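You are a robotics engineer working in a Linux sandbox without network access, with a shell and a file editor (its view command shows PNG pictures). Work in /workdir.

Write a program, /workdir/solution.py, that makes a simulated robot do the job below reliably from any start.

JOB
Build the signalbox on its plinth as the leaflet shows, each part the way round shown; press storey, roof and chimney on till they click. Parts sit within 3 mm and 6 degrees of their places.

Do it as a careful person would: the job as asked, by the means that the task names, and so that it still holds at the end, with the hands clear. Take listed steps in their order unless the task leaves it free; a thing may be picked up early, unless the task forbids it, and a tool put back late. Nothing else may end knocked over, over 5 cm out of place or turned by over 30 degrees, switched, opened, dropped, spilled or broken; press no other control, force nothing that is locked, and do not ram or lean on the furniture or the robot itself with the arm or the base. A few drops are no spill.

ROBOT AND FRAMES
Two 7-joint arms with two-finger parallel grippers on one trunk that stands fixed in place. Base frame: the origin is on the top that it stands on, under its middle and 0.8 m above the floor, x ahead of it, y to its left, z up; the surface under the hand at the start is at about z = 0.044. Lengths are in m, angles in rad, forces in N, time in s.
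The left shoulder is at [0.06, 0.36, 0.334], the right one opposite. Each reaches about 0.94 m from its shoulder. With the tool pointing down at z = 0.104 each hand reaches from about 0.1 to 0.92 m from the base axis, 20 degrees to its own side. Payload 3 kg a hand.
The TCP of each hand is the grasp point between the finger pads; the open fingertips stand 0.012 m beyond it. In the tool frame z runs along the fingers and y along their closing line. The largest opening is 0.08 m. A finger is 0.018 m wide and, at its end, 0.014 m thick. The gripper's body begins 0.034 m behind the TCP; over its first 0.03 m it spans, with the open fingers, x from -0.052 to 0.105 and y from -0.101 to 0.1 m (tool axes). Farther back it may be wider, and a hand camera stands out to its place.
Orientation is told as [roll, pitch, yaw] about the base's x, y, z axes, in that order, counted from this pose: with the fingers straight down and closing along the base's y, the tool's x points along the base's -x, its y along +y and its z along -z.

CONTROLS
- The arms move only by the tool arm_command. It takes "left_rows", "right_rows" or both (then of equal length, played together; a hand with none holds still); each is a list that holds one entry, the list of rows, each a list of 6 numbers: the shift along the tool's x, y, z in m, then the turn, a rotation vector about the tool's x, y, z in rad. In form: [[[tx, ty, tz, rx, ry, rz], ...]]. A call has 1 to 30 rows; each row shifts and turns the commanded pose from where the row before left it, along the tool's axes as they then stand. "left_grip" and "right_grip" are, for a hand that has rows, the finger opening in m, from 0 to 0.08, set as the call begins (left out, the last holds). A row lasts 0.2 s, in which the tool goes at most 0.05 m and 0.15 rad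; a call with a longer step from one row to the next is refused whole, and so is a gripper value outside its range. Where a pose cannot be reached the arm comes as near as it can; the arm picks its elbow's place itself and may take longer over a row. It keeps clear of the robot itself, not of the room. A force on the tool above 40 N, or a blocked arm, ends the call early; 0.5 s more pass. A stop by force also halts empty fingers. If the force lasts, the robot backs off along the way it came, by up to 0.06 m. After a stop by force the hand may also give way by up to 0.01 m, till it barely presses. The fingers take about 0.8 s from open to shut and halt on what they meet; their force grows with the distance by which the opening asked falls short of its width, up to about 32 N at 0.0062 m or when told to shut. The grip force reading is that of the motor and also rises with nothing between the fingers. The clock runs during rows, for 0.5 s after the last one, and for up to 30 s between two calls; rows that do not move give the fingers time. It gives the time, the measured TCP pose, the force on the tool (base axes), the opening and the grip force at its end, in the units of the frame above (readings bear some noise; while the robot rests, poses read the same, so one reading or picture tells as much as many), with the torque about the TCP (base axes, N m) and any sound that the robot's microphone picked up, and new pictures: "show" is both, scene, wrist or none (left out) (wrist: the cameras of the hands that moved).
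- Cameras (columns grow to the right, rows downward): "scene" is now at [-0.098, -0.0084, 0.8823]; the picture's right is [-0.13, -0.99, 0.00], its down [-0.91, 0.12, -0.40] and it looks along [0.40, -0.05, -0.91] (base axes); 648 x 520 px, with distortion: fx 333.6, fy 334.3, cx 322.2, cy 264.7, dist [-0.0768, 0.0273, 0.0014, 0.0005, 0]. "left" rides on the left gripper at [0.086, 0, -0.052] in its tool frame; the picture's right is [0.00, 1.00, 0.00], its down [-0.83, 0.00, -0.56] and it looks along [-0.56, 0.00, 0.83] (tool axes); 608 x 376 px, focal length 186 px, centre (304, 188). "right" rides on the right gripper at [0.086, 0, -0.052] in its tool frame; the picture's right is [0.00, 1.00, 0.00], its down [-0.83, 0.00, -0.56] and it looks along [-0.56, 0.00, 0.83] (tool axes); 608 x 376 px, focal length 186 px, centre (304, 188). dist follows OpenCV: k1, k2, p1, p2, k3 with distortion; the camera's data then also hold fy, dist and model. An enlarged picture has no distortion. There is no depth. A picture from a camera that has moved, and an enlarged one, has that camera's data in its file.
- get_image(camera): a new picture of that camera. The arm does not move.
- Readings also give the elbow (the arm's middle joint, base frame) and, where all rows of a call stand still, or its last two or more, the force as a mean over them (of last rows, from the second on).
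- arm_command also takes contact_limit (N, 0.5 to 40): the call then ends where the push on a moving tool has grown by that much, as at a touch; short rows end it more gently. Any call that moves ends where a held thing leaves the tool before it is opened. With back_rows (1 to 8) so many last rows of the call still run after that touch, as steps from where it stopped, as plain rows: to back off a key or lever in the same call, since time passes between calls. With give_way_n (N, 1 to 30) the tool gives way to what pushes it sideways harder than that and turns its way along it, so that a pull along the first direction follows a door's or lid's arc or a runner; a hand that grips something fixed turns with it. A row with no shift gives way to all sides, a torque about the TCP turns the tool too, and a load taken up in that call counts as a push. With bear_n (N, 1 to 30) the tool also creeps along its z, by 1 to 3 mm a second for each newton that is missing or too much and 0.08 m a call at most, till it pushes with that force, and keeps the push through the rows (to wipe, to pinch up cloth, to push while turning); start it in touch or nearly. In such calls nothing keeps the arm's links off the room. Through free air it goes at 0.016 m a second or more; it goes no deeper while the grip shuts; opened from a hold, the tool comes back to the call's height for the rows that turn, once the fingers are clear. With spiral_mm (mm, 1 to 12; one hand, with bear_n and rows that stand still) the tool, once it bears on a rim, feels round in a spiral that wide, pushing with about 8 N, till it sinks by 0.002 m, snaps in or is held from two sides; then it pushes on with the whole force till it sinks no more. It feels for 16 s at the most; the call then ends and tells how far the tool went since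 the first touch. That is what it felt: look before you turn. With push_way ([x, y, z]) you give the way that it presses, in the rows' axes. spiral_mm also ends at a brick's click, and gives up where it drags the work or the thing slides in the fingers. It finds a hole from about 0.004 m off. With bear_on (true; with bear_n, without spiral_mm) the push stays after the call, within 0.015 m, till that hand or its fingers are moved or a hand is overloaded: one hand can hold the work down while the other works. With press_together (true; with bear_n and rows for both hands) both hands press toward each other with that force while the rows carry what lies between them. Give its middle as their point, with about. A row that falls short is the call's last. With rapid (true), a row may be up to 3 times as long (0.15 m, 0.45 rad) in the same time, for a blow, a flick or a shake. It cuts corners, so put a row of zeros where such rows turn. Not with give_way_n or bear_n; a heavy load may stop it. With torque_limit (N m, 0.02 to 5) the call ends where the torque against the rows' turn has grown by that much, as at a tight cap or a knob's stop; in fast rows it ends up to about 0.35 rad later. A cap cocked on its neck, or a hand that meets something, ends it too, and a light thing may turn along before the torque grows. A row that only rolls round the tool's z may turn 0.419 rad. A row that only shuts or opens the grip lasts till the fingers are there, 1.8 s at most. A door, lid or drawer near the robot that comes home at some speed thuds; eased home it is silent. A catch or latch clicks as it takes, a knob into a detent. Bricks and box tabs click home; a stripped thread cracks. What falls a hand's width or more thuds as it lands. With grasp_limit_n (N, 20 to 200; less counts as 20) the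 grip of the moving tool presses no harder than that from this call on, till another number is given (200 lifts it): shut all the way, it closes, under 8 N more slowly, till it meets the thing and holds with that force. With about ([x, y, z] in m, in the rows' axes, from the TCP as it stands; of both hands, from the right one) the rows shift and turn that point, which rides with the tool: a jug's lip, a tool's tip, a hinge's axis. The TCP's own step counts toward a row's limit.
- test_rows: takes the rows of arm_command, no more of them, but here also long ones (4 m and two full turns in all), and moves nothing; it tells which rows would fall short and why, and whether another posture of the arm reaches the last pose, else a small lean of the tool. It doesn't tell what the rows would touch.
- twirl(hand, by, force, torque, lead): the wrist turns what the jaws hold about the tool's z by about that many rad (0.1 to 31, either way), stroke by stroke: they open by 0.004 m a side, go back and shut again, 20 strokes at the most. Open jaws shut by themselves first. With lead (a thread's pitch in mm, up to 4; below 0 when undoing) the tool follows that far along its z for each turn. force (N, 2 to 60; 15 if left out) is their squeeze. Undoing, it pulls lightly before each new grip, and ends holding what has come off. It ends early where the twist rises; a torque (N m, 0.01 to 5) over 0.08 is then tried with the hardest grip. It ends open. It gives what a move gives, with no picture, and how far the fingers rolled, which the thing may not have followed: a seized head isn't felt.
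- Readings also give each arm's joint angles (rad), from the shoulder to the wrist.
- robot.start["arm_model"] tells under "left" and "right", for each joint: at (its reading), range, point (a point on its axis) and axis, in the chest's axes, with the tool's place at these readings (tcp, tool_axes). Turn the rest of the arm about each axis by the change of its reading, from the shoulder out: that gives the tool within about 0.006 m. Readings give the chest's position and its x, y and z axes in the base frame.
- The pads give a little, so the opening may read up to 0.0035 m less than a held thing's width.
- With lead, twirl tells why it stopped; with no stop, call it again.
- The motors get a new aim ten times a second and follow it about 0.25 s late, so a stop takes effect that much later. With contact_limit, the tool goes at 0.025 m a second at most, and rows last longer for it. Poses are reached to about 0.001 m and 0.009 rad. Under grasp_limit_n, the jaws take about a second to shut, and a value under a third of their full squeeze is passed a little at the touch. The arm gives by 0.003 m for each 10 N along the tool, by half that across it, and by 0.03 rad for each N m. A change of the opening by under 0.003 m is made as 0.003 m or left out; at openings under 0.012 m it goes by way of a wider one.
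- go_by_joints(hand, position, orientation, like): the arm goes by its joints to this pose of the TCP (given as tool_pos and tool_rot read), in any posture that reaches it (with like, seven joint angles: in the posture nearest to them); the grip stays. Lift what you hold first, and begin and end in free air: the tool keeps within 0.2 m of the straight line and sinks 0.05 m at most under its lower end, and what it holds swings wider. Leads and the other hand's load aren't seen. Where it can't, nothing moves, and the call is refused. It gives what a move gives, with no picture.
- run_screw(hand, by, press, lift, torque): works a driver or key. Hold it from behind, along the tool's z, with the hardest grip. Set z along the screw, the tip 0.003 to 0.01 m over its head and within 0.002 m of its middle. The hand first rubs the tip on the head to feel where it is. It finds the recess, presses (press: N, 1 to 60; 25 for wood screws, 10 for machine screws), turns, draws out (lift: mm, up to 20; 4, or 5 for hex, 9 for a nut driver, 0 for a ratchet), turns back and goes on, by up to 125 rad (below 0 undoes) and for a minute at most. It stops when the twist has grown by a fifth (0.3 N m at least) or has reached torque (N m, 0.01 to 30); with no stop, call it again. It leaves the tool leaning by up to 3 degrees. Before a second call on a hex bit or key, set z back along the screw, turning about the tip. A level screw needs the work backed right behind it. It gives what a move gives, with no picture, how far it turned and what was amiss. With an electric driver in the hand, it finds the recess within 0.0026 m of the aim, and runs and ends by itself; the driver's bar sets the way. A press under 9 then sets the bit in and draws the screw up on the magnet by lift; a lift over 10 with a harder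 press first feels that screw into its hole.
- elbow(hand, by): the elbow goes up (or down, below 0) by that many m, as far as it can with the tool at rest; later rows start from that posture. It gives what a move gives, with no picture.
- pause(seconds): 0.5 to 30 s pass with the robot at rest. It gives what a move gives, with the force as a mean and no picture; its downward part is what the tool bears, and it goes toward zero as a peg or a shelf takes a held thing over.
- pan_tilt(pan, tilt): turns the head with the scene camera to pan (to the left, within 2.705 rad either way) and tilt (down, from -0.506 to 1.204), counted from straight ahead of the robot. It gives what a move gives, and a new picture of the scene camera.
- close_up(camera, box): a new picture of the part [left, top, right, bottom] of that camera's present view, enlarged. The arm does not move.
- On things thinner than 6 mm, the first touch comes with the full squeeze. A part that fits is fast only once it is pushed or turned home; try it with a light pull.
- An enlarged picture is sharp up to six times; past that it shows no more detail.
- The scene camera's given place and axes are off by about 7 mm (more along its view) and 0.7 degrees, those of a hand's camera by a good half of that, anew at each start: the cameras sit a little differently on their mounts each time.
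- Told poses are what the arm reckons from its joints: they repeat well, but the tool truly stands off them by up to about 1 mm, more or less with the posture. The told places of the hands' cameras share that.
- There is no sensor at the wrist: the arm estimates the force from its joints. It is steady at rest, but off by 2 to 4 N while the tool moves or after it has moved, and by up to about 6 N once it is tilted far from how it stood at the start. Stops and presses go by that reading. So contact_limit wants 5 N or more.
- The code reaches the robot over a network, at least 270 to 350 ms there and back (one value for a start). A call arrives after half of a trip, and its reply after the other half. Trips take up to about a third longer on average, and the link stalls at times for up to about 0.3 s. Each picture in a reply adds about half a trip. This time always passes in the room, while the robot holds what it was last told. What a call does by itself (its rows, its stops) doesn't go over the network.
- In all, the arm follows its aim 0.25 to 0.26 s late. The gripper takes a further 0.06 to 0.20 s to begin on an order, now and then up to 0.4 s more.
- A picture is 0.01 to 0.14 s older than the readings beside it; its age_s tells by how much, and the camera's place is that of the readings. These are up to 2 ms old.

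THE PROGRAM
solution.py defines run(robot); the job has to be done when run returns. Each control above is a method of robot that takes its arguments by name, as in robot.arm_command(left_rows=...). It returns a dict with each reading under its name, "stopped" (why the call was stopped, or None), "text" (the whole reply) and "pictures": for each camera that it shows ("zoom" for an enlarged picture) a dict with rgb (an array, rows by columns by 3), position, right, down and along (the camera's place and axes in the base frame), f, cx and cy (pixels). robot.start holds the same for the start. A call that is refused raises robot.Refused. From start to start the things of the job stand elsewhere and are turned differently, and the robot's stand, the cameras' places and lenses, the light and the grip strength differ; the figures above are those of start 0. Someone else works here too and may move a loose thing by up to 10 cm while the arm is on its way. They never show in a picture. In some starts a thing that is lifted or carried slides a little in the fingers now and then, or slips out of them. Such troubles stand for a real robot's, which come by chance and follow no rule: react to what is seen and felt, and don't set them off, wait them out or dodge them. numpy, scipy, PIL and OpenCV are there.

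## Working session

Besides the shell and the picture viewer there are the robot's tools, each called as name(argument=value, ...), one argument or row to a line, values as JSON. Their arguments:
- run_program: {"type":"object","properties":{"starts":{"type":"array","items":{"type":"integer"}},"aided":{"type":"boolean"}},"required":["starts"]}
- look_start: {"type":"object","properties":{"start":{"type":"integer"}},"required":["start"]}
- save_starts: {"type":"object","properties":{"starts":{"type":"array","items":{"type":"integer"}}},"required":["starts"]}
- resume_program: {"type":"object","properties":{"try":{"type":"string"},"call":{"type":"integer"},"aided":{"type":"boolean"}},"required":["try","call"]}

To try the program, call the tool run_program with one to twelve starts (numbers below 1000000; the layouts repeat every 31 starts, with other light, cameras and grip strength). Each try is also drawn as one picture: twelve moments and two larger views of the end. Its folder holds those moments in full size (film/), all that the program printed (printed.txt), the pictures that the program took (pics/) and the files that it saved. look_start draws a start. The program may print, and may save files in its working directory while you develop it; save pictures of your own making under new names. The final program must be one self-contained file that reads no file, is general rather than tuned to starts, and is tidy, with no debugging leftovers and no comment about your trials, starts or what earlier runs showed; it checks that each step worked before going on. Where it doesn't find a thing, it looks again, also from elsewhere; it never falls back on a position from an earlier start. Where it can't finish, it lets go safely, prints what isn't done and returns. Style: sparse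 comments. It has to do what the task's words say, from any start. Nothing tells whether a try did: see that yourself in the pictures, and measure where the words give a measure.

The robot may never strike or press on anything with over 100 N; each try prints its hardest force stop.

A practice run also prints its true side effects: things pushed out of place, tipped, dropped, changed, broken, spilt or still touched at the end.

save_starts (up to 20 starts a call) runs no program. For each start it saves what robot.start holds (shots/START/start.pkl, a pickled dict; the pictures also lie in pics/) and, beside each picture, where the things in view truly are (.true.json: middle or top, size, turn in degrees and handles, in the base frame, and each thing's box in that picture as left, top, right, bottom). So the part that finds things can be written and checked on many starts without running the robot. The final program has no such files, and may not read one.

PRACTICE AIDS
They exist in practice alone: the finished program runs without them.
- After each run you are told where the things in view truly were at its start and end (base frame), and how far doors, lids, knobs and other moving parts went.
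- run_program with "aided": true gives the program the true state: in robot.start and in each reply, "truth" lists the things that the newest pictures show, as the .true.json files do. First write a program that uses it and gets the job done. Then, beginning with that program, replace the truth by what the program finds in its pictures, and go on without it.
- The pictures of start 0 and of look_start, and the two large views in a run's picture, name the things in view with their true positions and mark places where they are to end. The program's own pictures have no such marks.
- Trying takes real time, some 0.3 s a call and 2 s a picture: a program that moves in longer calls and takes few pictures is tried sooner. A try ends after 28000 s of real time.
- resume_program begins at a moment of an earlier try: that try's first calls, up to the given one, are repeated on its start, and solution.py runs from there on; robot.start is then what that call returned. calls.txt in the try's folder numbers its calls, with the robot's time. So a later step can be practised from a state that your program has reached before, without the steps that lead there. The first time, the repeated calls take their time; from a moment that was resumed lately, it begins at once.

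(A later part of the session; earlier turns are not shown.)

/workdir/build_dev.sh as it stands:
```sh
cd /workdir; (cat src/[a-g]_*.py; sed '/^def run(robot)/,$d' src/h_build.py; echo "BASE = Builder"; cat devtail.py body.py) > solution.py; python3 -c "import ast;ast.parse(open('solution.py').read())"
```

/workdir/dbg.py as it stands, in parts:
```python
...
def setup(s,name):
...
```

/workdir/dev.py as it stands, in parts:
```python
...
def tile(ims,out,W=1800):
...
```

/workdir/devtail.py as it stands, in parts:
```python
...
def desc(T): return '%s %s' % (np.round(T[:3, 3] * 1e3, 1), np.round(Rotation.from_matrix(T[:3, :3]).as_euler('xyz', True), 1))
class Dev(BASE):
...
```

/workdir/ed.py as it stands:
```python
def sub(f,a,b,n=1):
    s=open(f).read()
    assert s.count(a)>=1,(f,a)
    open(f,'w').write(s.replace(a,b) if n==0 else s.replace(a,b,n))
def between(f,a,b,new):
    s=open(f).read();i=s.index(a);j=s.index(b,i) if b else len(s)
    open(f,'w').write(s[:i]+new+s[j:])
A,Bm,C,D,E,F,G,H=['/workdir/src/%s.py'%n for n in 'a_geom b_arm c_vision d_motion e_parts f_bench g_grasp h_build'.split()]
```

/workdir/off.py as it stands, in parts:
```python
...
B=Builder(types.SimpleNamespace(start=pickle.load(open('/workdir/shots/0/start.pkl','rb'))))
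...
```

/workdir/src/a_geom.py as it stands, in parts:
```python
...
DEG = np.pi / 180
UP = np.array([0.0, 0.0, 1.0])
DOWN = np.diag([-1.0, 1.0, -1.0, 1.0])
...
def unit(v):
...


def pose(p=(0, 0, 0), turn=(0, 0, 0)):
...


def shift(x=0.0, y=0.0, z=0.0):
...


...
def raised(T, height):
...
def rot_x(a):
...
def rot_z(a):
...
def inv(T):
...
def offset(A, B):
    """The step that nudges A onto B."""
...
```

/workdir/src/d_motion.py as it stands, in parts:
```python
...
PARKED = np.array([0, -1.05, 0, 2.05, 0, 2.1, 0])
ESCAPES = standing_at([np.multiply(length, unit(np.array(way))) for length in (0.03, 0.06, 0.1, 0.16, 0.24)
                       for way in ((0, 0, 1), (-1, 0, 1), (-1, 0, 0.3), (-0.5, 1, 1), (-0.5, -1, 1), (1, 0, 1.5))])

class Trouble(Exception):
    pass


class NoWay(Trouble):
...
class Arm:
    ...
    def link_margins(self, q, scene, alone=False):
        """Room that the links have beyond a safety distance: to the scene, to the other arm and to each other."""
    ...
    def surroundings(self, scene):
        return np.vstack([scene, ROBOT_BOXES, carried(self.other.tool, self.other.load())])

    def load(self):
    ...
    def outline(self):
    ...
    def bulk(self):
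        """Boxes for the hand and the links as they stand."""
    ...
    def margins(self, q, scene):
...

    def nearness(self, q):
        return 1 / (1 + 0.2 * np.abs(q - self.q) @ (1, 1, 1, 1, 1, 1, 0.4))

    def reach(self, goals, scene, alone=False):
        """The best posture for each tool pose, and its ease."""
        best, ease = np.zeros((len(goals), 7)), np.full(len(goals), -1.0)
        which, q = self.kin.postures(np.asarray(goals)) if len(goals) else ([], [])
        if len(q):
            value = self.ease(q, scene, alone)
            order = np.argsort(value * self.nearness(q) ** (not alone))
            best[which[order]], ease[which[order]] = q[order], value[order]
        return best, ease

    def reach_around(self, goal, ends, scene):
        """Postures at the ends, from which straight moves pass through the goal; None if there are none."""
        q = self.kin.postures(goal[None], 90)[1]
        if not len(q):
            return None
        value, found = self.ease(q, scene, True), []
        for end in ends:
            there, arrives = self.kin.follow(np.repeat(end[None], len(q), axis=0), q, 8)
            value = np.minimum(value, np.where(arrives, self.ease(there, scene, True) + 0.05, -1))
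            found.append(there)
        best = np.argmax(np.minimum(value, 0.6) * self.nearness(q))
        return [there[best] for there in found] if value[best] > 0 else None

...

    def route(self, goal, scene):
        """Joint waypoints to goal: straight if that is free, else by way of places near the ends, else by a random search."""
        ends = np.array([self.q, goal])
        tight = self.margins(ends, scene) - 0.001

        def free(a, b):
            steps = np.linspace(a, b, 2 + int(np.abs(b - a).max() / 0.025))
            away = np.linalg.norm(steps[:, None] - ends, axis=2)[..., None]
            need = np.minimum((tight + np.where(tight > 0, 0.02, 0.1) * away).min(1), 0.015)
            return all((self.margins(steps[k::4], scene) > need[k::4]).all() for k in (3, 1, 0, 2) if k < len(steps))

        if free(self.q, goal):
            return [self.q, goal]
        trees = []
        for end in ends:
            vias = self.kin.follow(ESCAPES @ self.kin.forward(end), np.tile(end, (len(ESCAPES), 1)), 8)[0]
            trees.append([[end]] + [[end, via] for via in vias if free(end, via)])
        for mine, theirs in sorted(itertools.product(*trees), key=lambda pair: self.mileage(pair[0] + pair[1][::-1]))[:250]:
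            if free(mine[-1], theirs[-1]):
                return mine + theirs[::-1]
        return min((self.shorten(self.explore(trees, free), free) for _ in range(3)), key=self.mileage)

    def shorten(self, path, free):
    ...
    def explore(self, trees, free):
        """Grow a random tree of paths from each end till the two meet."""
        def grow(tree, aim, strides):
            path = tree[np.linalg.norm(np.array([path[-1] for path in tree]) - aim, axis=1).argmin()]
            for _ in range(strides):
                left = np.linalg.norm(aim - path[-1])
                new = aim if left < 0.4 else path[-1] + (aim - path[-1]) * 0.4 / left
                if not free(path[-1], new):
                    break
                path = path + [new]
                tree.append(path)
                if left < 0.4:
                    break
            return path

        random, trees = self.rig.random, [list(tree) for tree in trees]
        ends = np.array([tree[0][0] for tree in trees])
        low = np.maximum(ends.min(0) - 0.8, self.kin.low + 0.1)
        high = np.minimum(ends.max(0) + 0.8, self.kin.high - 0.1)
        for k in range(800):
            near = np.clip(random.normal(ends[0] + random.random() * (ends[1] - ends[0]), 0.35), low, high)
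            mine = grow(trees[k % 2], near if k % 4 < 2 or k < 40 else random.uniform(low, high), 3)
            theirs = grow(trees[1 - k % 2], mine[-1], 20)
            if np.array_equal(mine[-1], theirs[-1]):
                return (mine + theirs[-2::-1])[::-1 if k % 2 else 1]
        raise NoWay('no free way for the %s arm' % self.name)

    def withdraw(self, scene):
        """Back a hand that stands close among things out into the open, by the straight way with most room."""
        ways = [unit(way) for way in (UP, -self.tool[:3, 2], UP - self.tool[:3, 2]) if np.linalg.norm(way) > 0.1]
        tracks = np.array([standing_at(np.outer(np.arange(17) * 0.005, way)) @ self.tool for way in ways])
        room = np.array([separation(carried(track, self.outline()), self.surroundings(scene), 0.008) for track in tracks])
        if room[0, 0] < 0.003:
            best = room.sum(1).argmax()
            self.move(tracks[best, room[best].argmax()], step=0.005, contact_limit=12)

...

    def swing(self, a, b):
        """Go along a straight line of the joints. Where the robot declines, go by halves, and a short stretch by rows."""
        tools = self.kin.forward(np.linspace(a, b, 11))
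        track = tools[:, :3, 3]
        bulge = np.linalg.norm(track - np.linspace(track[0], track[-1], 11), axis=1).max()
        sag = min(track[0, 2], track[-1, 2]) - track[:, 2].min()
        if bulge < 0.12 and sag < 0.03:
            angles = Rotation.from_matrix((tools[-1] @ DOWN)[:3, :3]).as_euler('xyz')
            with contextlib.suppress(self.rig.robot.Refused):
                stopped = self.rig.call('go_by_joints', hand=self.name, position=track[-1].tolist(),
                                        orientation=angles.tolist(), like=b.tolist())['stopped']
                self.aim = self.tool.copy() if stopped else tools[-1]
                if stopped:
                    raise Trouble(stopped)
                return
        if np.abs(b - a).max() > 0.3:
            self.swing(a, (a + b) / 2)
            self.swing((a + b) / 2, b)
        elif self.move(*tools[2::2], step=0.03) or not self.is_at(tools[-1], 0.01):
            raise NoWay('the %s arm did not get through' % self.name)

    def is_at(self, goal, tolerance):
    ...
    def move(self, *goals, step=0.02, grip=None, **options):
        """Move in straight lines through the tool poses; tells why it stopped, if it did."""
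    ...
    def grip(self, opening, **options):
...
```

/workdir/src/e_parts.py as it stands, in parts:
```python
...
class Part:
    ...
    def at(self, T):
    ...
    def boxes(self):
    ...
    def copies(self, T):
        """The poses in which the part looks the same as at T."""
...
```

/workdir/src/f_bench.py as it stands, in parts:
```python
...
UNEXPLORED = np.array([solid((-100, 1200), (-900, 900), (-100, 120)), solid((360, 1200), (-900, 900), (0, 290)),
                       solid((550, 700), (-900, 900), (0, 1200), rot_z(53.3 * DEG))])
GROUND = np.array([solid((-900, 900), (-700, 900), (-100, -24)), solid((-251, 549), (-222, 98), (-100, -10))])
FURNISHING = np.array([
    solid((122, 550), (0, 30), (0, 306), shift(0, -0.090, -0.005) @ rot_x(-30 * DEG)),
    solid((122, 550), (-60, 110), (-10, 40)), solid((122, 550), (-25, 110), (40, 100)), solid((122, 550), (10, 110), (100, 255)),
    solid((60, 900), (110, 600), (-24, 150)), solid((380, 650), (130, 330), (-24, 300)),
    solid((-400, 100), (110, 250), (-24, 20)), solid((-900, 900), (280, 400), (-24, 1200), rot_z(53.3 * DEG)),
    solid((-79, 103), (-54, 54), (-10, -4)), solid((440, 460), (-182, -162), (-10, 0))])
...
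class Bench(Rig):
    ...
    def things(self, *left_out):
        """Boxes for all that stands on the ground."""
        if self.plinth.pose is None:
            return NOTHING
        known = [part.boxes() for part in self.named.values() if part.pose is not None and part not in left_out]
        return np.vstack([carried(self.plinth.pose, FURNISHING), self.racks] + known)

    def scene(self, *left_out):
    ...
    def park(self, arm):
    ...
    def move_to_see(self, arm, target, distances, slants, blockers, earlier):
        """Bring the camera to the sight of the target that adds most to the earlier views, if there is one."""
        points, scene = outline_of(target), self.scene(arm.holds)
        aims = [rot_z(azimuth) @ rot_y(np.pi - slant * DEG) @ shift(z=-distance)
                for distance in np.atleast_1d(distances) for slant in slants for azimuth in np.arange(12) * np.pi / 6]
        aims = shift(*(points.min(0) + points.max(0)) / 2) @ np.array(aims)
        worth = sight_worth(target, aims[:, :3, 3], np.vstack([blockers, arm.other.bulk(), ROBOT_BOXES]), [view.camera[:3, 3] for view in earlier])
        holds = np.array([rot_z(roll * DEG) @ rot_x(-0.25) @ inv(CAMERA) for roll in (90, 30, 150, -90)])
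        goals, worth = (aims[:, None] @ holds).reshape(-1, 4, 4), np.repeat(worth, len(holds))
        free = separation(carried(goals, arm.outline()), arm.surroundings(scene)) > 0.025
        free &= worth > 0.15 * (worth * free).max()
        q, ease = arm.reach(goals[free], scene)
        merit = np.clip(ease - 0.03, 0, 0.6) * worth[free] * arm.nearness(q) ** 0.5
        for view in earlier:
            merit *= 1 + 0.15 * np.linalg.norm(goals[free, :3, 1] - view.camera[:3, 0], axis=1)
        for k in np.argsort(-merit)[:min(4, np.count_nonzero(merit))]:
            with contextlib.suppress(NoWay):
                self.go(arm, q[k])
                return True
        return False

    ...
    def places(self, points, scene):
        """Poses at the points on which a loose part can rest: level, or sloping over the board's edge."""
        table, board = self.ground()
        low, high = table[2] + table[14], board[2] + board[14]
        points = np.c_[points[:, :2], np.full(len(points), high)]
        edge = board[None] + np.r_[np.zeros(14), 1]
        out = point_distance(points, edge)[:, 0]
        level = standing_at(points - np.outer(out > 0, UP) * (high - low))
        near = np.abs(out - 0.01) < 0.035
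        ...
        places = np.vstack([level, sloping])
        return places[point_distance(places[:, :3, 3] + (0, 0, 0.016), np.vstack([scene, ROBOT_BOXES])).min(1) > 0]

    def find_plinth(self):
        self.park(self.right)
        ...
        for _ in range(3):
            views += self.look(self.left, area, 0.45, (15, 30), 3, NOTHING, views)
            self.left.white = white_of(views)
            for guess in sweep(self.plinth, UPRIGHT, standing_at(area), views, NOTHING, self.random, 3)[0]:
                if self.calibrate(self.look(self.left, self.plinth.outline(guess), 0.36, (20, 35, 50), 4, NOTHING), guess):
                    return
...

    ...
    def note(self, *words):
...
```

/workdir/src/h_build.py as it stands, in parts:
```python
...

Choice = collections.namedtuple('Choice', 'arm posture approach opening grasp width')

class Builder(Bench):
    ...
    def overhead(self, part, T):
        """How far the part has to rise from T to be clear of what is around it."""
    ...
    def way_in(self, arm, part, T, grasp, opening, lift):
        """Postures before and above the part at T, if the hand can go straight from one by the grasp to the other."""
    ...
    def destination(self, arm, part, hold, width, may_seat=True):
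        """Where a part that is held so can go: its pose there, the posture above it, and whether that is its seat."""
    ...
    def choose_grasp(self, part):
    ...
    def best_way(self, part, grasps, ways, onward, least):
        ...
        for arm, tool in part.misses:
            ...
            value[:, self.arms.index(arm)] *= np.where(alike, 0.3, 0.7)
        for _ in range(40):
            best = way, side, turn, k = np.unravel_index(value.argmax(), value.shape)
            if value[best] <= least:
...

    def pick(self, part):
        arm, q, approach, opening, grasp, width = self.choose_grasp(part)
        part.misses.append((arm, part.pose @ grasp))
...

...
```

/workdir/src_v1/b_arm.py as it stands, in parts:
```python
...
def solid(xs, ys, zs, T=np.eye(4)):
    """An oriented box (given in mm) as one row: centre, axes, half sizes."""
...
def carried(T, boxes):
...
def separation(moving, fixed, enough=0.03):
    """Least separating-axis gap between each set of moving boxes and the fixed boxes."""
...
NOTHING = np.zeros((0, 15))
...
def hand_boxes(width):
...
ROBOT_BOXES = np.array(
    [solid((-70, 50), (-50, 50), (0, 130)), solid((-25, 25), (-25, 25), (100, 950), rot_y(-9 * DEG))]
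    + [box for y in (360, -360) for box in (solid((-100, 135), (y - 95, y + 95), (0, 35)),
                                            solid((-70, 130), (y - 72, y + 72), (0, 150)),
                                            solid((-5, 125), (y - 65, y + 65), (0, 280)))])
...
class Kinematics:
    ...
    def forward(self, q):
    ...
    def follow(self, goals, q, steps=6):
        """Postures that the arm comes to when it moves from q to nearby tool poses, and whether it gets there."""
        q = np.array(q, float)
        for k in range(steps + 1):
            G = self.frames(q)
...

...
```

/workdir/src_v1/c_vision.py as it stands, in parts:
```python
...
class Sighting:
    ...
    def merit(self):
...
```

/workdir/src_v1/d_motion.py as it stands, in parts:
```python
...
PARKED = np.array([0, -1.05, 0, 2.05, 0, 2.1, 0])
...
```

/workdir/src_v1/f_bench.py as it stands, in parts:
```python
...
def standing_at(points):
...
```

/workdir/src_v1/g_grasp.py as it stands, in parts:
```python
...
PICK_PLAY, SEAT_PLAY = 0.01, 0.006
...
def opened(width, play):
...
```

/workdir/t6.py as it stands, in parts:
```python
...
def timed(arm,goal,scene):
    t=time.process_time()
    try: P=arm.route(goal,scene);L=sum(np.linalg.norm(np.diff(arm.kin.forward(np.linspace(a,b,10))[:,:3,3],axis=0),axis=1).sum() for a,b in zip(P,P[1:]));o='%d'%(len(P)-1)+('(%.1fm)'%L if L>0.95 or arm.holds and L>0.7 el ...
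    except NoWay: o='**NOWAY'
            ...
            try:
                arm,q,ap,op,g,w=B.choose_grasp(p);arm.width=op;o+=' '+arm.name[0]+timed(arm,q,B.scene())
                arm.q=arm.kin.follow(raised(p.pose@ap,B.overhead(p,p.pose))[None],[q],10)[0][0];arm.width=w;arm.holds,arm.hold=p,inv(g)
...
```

```bash
cd /workdir && python3 - <<'EOF'
from ed import *
# robot boxes are part of the things
sub(D,"return np.vstack([scene, ROBOT_BOXES, carried(self.other.tool, self.other.load())])","return np.vstack([scene, carried(self.other.tool, self.other.load())])")
sub(F,"solid((550, 700), (-900, 900), (0, 1200), rot_z(53.3 * DEG))])","solid((550, 700), (-900, 900), (0, 1200), rot_z(53.3 * DEG)), *ROBOT_BOXES])")
sub(F,"np.vstack([carried(self.plinth.pose, FURNISHING), self.racks] + known)","np.vstack([carried(self.plinth.pose, FURNISHING), ROBOT_BOXES, self.racks] + known)")
sub(F,"np.vstack([blockers, arm.other.bulk(), ROBOT_BOXES])","np.vstack([blockers, arm.other.bulk()])")
sub(F,"np.vstack([scene, ROBOT_BOXES])).min(1) > 0]","scene).min(1) > 0]")
sub(F,"        if self.plinth.pose is None:\n            return NOTHING\n","        if self.plinth.pose is None:\n            return ROBOT_BOXES\n")
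sub(F,"3, NOTHING, views)","3, self.things(), views)")
sub(F,"(20, 35, 50), 4, NOTHING), guess)","(20, 35, 50), 4, self.things()), guess)")
between(D,"ESCAPES =","\n\nclass Trouble","""WAYS_OUT = unit(np.array([(0, 0, 1), (-1, 0, 1), (-1, 0, 0.2), (-0.5, 1, 1), (-0.5, -1, 1), (1, 0, 1.5), (0, 1, 0.3), (0, -1, 0.3)]))
DETOURS = standing_at(np.kron([[0.04], [0.09], [0.16], [0.24]], WAYS_OUT[:6]))
""")
sub(D,"vias = self.kin.follow(ESCAPES @ self.kin.forward(end), np.tile(end, (len(ESCAPES), 1)), 8)[0]","vias = self.kin.follow(DETOURS @ self.kin.forward(end), end, 8)[0]")
sub(D,"there, arrives = self.kin.follow(np.repeat(end[None], len(q), axis=0), q, 8)","there, arrives = self.kin.follow(np.repeat(end[None], len(q), axis=0), q, 8)")
sub(Bm,"q = np.array(q, float)\n","q = q + np.zeros((len(goals), 1))\n")
between(D,"    def withdraw(","    def swing(",'''    def way_out(self, q, scene):
        """The posture to which a straight move takes the hand from close among things into the open."""
        tool, lengths = self.kin.forward(q)[0], np.arange(29) * 0.005
        ways = np.vstack([WAYS_OUT, -tool[:3, 2], unit(UP - tool[:3, 2])])
        tracks = standing_at((ways[:, None] * lengths[:, None]).reshape(-1, 3)) @ tool
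        room = separation(carried(tracks, self.outline()), self.surroundings(scene), 0.012).reshape(len(ways), -1)
        gain = (room + 3 * np.minimum.accumulate(room, axis=1) - 4 * room[0, 0] - 0.03 * lengths).ravel()
        if gain.max() < 0.003:
            return q
        there, arrives = self.kin.follow(tracks, q, 8)
        links = self.link_margins(np.vstack([q, there]), self.surroundings(scene))
        gain *= arrives & (links[1:] > np.minimum(links[0], 0.005) - 0.002).all(1)
        return there[gain.argmax()] if gain.max() > 0 else q

    def travel(self, goal, scene):
        """Go to a posture: by the joints through the open, slowly and straight where things are close."""
        start, end = self.way_out(self.q, scene), self.way_out(goal, scene)
        path = self.route(start, end, scene)
        if start is not self.q:
            self.creep(self.kin.forward(start)[0])
        for a, b in zip(path, path[1:]):
            self.swing(a, b)
        if end is not goal:
            self.creep(self.kin.forward(goal)[0])

    def creep(self, goal):
        stopped = self.move(goal, step=0.005, contact_limit=12)
        if stopped or not self.is_at(goal, 0.008):
            raise Trouble('the %s hand met something' % self.name)

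''')
sub(D,"def route(self, goal, scene):","def route(self, start, goal, scene):")
sub(D,"ends = np.array([self.q, goal])","ends = np.array([start, goal])")
sub(D,"        if free(self.q, goal):\n            return [self.q, goal]","        if free(start, goal):\n            return [start, goal]")
sub(D,"""    def nearness(self, q):
        return 1 / (1 + 0.2 * np.abs(q - self.q) @ (1, 1, 1, 1, 1, 1, 0.4))
""","""    def nearness(self, q):
        return 1 / (1 + 0.2 * np.abs(q - self.q) @ (1, 1, 1, 1, 1, 1, 0.4))

    @contextlib.contextmanager
    def imagined(self, q):
        \"\"\"Plan as if the arm stood in that posture.\"\"\"
        real = self.q, self.tool
        self.q, self.tool = q, self.kin.forward(q)[0]
        try:
            yield
        finally:
            self.q, self.tool = real
""")
between(H,"        for _ in range(40):\n            best = way","    def pick(",'''        choice, most = None, 0
        for _ in range(40):
            best = way, side, turn, k = np.unravel_index(value.argmax(), value.shape)
            if value[best] <= max(least, 1.5 * most):
                break
            arm, T, approach = self.arms[side], part.copies(part.pose)[turn], ways[way][0]
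            opening = opened(approach.width[k], PICK_PLAY)
            postures = self.way_in(arm, part, T, approach.tool[k], opening, self.overhead(part, T))
            if postures:
                with arm.imagined(postures[1]):
                    found = self.destination(arm, part.at(T), inv(grasps.tool[k]), grasps.width[k])
                    worth = value[best] * arm.nearness(found[1]) if found else 0
                if worth > most:
                    choice, most = Choice(arm, T, postures[0], approach.tool[k], opening, grasps.tool[k], grasps.width[k]), worth
                    self.note('grasp', arm.name, value[best], 'way', way, 'merit', grasps.merit[k], 'onward', onward[side, k], worth, grasps.tool[k] @ DOWN)
            value[way, side, turn, grasps.family == grasps.family[k]] *= 0.7
            value[best] = 0
        return choice

''')
sub(H,"'arm posture approach","'arm pose posture approach")
sub(H,"arm, q, approach, opening, grasp, width = self.choose_grasp(part)","arm, part.pose, q, approach, opening, grasp, width = self.choose_grasp(part)")
sub('t6.py',"P=arm.route(goal,scene)","P=arm.route(arm.way_out(arm.q,scene),arm.way_out(goal,scene),scene)")
sub('t6.py',"arm,q,ap,op,g,w=B","arm,p.pose,q,ap,op,g,w=B")
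sub('t4.py',"arm,q,ap,op,g,w=B","arm,p.pose,q,ap,op,g,w=B")
EOF
grep -n "self.things(" src/*.py | wc -l; grep -n "part not in left_out" src/f_bench.py
```

```text
19
82:        known = [part.boxes() for part in self.named.values() if part.pose is not None and part not in left_out]
```

```bash
cd /workdir && python3 - <<'EOF'
from ed import *
sub(F,"        known = [part.boxes() for part in self.named.values() if part.pose is not None and part not in left_out]","        names = [part.name for part in left_out if part]\n        known = [part.boxes() for name, part in self.named.items() if part.pose is not None and name not in names]")
EOF
(timeout 560 python3 t6.py "[1,6,8,14,20]" floor lever chim stair > o0.txt 2>&1 &) ; timeout 560 python3 t6.py "[10,17,29,3,26]" floor lever chim stair > o1.txt 2>&1; sleep 5; cat o0.txt o1.txt
```

```text
1 floo r1(1.1m)>3|leve l3(1.4m)>2 l3(1.0m)>2|chim r2>4(1.3m)[4s]|stai l2(1.0m)>1 l**NOWAY[3s]>2
6 floo r1(1.1m)>3|leve l2>2|chim l3(1.0m)>3 l2>3|stai r3>5(2.3m)[4s] r2>1 l2>2F
8 floo r1(1.0m)>2|leve r2(1.3m)F>3(2.1m)[3s]|chim r2(1.1m)F[5s]>4(1.6m)F[7s]|stai l3(1.1m)F>4 l1>1 l**NOWAY[3s]>2
14 floo l2(1.1m)F>3|leve r3(1.8m)F>3(0.9m)[5s]|chim r2(1.2m)F>4(1.9m)F[3s]|stai l2>2 l3>1F
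20 floo r1(1.2m)>2|leve l2>3|chim l2(1.0m)>3(0.8m)|stai l2(1.1m)>2 l2>2F
10 floo r1(1.2m)>2|leve r3(1.1m)>2|chim l2(1.0m)[3s]>2 l2>3|stai r1>1 l2>**NOWAY[3s]
17 floo r1(1.2m)>2|leve l2>2|chim r2(1.1m)F>3(2.2m)|stai r3>2 r**NOWAY[4s]>**NOWAY
29 floo r2>3|leve l2>3|chim r3(1.2m)F[3s]>3 r2>2F|stai r3(1.2m)F[5s]>4
3 floo r1(1.1m)>3 r1(1.0m)>3|leve l1>2|chim l3(1.0m)>5(0.8m)|stai l3>3
26 floo r2(1.2m)>3|leve l2>2|chim r2(1.1m)F>5(2.0m)[3s] r2>3|stai r1(1.0m)>2 r2>3 l1>2 l2>1F
```

```bash
cd /workdir && cat > t7.py <<'EOF'
from dbg import *
np.set_printoptions(suppress=True,linewidth=200,precision=2)
for s in eval(sys.argv[1]):
  p=setup(s,sys.argv[2])
  for rep in range(3):
    for a in B.arms: a.holds=None;a.q=PARKED;a.tool=a.kin.forward(PARKED)[0]
    def go(arm,q,scene):
        E=np.array([arm.way_out(arm.q,scene),arm.way_out(q,scene)])
        try: P=arm.route(*E,scene)
        except NoWay: print(s,rep,arm.name,'NOWAY ends',arm.margins(np.array([arm.q,q]),scene)*1e3,arm.margins(E,scene)*1e3,'q',arm.q,q,desc(arm.tool@DOWN),desc(arm.kin.forward(q)[0]@DOWN),desc(p.pose),sep='\n  ')
        arm.q=q;arm.tool=arm.kin.forward(q)[0]
    arm,p.pose,q,ap,op,g,w=B.choose_grasp(p);arm.width=op
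    go(arm,q,B.scene())
    arm.q=arm.kin.follow(raised(p.pose@ap,B.overhead(p,p.pose))[None],[q],10)[0][0];arm.width=w;arm.holds,arm.hold=p,inv(g)
    T,q,seat=B.destination(arm,p,inv(g),w);go(arm,q,B.scene(p));p.pose=T
    if seat: break
EOF
(python3 t7.py "[1,10]" stairs > o0.txt 2>&1 &) ; python3 t7.py "[17]" stairs > o1.txt 2>&1; sleep 15; cat o0.txt o1.txt
```

```text
1
  1
  left
  NOWAY ends
  [[ 30.    98.21 414.03 221.98]
 [ 16.    18.5    8.48 243.4 ]]
  [[ 30.    98.21 414.03 221.98]
 [ 16.    18.5    8.48 243.4 ]]
  q
  [ 0.   -1.05  0.    2.05  0.    2.1   0.  ]
  [ 1.46  0.58 -0.02  2.14 -0.77  1.32 -0.34]
  [202.1 359.8 636.8] [-0.   -2.38 -0.01]
  [235.9 -33.   58.3] [   0.   60. -135.]
  [269.2   0.3  14. ] [  0.   0. -45.]
10
  1
  left
  NOWAY ends
  [[ 20.    56.95 105.36  78.03]
 [  4.65  49.34 172.07 109.17]]
  [[ 20.    56.95 105.36  78.03]
 [ 12.2   25.87 154.21 106.11]]
  q
  [ 0.66  0.25  0.59  2.69 -0.96  0.76 -3.37]
  [ 2.07  0.46 -0.81  2.79  0.76 -0.1   0.58]
  [184.4  55.5  53.3] [ -0. -30.  45.]
  [312.2  56.7  69.7] [ -0.   -23.32  -0.  ]
  [219.2  90.3  14. ] [  0.   0. -45.]
17
  1
  right
  NOWAY ends
  [[ 30.   182.02 414.03 221.92]
 [ 12.38  31.26  16.66 335.43]]
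  [[ 30.   182.02 414.03 221.92]
 [ 12.38  31.26  16.66 335.43]]
  q
  [ 0.   -1.05  0.    2.05  0.    2.1   0.  ]
  [ 0.78  1.26  0.88  1.25 -0.79  2.1   0.2 ]
  [ 202.  -360.1  636.7] [ 0.   -2.39 -0.01]
  [219.2 137.3  58.3] [ 0. 60. 90.]
  [219.2  90.3  14. ] [  0.   0. 180.]
17
  1
  right
  NOWAY ends
  [[ 14.2   32.4   22.56 327.7 ]
 [  3.18  68.36  91.81 216.  ]]
  [[ 14.2   32.4   22.56 327.7 ]
 [ 12.48  38.2   65.41 199.34]]
  q
  [ 0.69  1.2   0.9   1.41 -0.78  2.05  0.24]
  [ 0.26  0.62  0.94  2.42 -1.88  1.27 -0.53]
  [219.2 137.3  58.3] [ 0. 60. 90.]
  [329.   56.7  79.4] [   0.     53.32 -180.  ]
  [219.2  90.3  14. ] [  0.   0. 180.]
```

```bash
cd /workdir && python3 - <<'EOF'
from ed import *
sub(D,"need = np.minimum((tight + np.where(tight > 0, 0.02, 0.1) * away).min(1), 0.015)","need = np.minimum((tight + np.where(tight > 0, 0.01, 0.1) * away).min(1), (0.015, 0.007, 0, 0))")
sub(D,"        return min((self.shorten(self.explore(trees, free), free) for _ in range(3)), key=self.mileage)\n","""        paths = [path for path in (self.explore(trees, free) for _ in range(3)) if path]
        if not paths:
            raise NoWay('no free way for the %s arm' % self.name)
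        return min((self.shorten(path, free) for path in paths), key=self.mileage)
""")
sub(D,"""[::-1 if k % 2 else 1]
        raise NoWay('no free way for the %s arm' % self.name)""","""[::-1 if k % 2 else 1]
        return None""")
EOF
(python3 t7.py "[1,10,8]" stairs > o0.txt 2>&1 &) ; python3 t7.py "[17,29]" stairs > o1.txt 2>&1; sleep 25; cat o0.txt o1.txt
```

```text
10
  1
  left
  NOWAY ends
  [[ 20.    56.95 105.36  78.03]
 [  4.65  49.34 172.07 109.17]]
  [[ 20.    56.95 105.36  78.03]
 [ 12.2   25.87 154.21 106.11]]
  q
  [ 0.66  0.25  0.59  2.69 -0.96  0.76 -3.37]
  [ 2.07  0.46 -0.81  2.79  0.76 -0.1   0.58]
  [184.4  55.5  53.3] [ -0. -30.  45.]
  [312.2  56.7  69.7] [ -0.   -23.32  -0.  ]
  [219.2  90.3  14. ] [  0.   0. -45.]
```

```bash
cd /workdir && cp body.py body_main.py && cat > body.py <<'EOF'
def run(robot):
    d = Dev(robot); L, R = d.arms
    C = shift(0.27, 0, 0.33)
    for name, a, b in (('face to face', rot_x(-90*DEG), rot_x(90*DEG)), ('right angle', rot_x(-45*DEG), rot_x(45*DEG)), ('right angle crossed', rot_x(-45*DEG) @ rot_z(90*DEG), rot_x(45*DEG)),
                       ('120 crossed', rot_x(-60*DEG), rot_x(60*DEG) @ rot_z(-90*DEG))):
        try:
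            TL, TR = C @ a @ DOWN, C @ b @ DOWN
            d.park(R); d.park(L)
            for arm, T in ((L, TL), (R, TR @ shift(z=-0.16))):
                arm.grip(0.014)
                q, e = arm.reach([T], d.scene()); d.go(arm, q[0])
            print(name, e)
            print(' ', robot.test_rows(right_rows=[[[0, 0, 0.006, 0, 0, 0]] * 28])['text'][:400])
            k = 0.16
            while k > 0.0:
                k -= 0.01
                if separation(carried((TR @ shift(z=-k))[None], hand_boxes(0.014)), carried(TL, hand_boxes(0.014)))[0] < 0.004: k += 0.01; break
            s = R.move(TR @ shift(z=-k), step=0.008, contact_limit=10)
            print('  back', round(k, 3), s, np.round(offset(TR @ shift(z=-k), R.tool) * 1e3, 1), np.round(offset(TL, L.tool) * 1e3, 1), R.margins(R.q, d.scene()) * 1e3)
            R.move(TR @ shift(z=-0.16))
        except Exception: print(traceback.format_exc()[-300:])
EOF
sh build_dev.sh
```

```text
(no output)
```

run_program(
  starts=[40],
  aided=true,
)

```text
start 40: the program ran to its end; ended at 156 s after 58 calls; force stops 0; side effects: none; picture: runs/018_start40/film.png
truly, at the start (base frame, m): long blind wall middle [0.497, 0.26, 0.044], turned -90.0 degrees; short blind wall middle [0.407, 0.26, 0.044], turned -90.0 degrees; door wall middle [0.362, 0.26, 0.044], turned -90.0 degrees; window wall middle [0.452, 0.26, 0.044], turned -90.0 degrees; plank floor middle [0.231, 0.315, 0.023], turned -140.0 degrees; lever frame middle [0.263, -0.05, 0.034], turned -154.0 degrees; black model heater middle [0.257, -0.31, 0.036], turned -90.0 degrees; green staircase middle [0.277, 0.143, 0.046], turned 122.0 degrees; glazed storey middle [0.174, -0.11, 0.028], turned -89.0 degrees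; slate roof middle [0.164, 0.125, 0.025], turned -179.0 degrees; brick chimney middle [0.315, -0.432, 0.022], turned -169.0 degrees; digger stick middle [0.628, -0.412, 0.229], turned to -0.0 degrees (shut 0.0, open 28.0); stick push rod middle [0.655, -0.417, 0.261], turned to 0.0 degrees (shut 0.0, open 80.0); servo horn middle [0.626, -0.425, 0.238], turned to -0.0 degrees (shut 0.0, open 80.0); bucket rocker middle [0.603, -0.405, 0.184], turned to -0.0 degrees (shut 0.0, open 80.0); servo push rod middle [0.612, -0.422, 0.214], turned to 0.0 degrees (shut 0.0, open 80.0)
truly, at the end (base frame, m): long blind wall middle [0.497, 0.26, 0.044], turned -90.0 degrees; short blind wall middle [0.407, 0.26, 0.044], turned -90.0 degrees; door wall middle [0.362, 0.26, 0.044], turned -90.0 degrees; window wall middle [0.452, 0.26, 0.044], turned -90.0 degrees; plank floor middle [0.231, 0.315, 0.023], turned -140.0 degrees; lever frame middle [0.263, -0.05, 0.034], turned -154.0 degrees; black model heater middle [0.257, -0.31, 0.036], turned -90.0 degrees; green staircase middle [0.277, 0.143, 0.046], turned 122.0 degrees; glazed storey middle [0.174, -0.11, 0.028], turned -89.0 degrees; slate roof middle [0.164, 0.125, 0.025], turned -179.0 degrees; brick chimney middle [0.315, -0.432, 0.022], turned -169.0 degrees; signalbox kit board middle [0.367, -0.07, 0.015], turned -90.0 degrees; stone plinth middle [0.429, 0.068, 0.049], turned -90.0 degrees; leaflet middle [0.44, -0.257, 0.147], turned -90.0 degrees; tied bundle of pipes middle [0.577, -0.117, 0.072], turned -90.0 degrees; yellow wagon fourth wheelset middle [0.594, -0.009, 0.024], turned to -0.0 degrees (shut 0.0, open 360.0)
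truly, parts that move: digger stick turns from 0 (shut) to 28 (open) degrees: -0 at the start, -0 to -0 on the way, -0 at the end; stick push rod turns from 0 (shut) to 80 (open) degrees: 0 at the start, 0 to 0 on the way, 0 at the end; servo horn turns from 0 (shut) to 80 (open) degrees: -0 at the start, -0 to -0 on the way, -0 at the end; bucket rocker turns from 0 (shut) to 80 (open) degrees: -0 at the start, -0 to -0 on the way, -0 at the end; servo push rod turns from 0 (shut) to 80 (open) degrees: 0 at the start, 0 to 0 on the way, 0 at the end; yellow wagon fourth wheelset turns from 0 (shut) to 360 (open) degrees: -0 at the start, -0 to -0 on the way, -0 at the end
face to face [-1.]
  right hand would fall short: row 4, 5, 6, 7, 8, 9, 10, 11, 12, 13, 14, 15, 16, 17, 18, 19, 20, 21, 22, 23, 24, 25, 26, 27, 28 (row 4: the arm is stretched; short by 0.005 m and 0.0 rad; no clear posture reaches the last pose from here)
  back 0.03 None [ 3.4 -1.   1.2  5.2 -9.  -7. ] [ 0.1  0.3 -0.1 -3.2 -3.  -3. ] [[ 11.88736481  38.72867005 -37.01978791  -2.66294953]]
right angle [0.04701872]
  every row is in reach
  back 0.09 None [ 0.2  0.1 -0.4  0.6  0.   0. ] [ 0.1  0.   0.3  3.4 -0.  -4. ] [[ 30.         150.2364586  -58.17382866  56.70397771]]
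right angle crossed [0.00308155]
  every row is in reach
  back 0.09 None [-0.4  0.2 -0.1  1.6 -2.   2. ] [-0.2  0.2  0.1  0.4  1.4 -3.2] [[ 30.         141.04617461 -56.17345239  40.5037846 ]]
120 crossed [-0.06003657]
  every row is in reach
  back 0.05 None [-0.1  0.6 -0.5 -3.2  1.5  4.4] [ 0.1  0.7 -0.6  0.2  0.   2. ] [[ 30.          86.77362021 -28.47304151  -8.72436658]]
```

```bash
cd /workdir && cp body_main.py body.py && ls runs/014_start33 runs/014_start33/film runs/013_start33; tail -12 runs/014_start33/notes.txt | cut -c1-220; tail -5 runs/013_start33/notes.txt | cut -c1-220; tail -8 runs/014_start33/calls.txt | cut -c1-200
```

```text
runs/013_start33:
calls.txt
film
film.png
log.pkl
notes.txt
pics
printed.txt
raw.txt
solution.py

runs/014_start33:
calls.txt
film
film.png
printed.txt
solution.py

runs/014_start33/film:
00_0s.png
01_13s.png
02_25s.png
03_31s.png
04_44s.png
05_60s.png
06_74s.png
07_93s.png
08_116s.png
09_124s.png
10_139s.png
11_154s.png
[63 146s p24] before grasp 0.94 204 [ 0.1  -0.45  0.29  0.22 -0.01  0.06]
[65 151s p24] gripped 3.5 4.0 [-0.6  2.3  0. ]
[67 153s p24] deliver True [ 0. 26.  0.] [0. 0. 0.]
[69 160s p24] stop go_by_joints stopped (left hand): the held thing left the tool; the commanded pose is now the measured one 
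[69 160s p24] TROUBLE stopped (left hand): the held thing left the tool; the commanded pose is now the measured one
62 139.3 s go_by_joints
63 139.7 s close_up
64 143.1 s arm_command
65 144.4 s arm_command
66 145.8 s arm_command
67 147.1 s arm_command
68 149.0 s go_by_joints
69 153.7 s go_by_jointstail: cannot open 'runs/014_start33/notes.txt' for reading: No such file or directory
```

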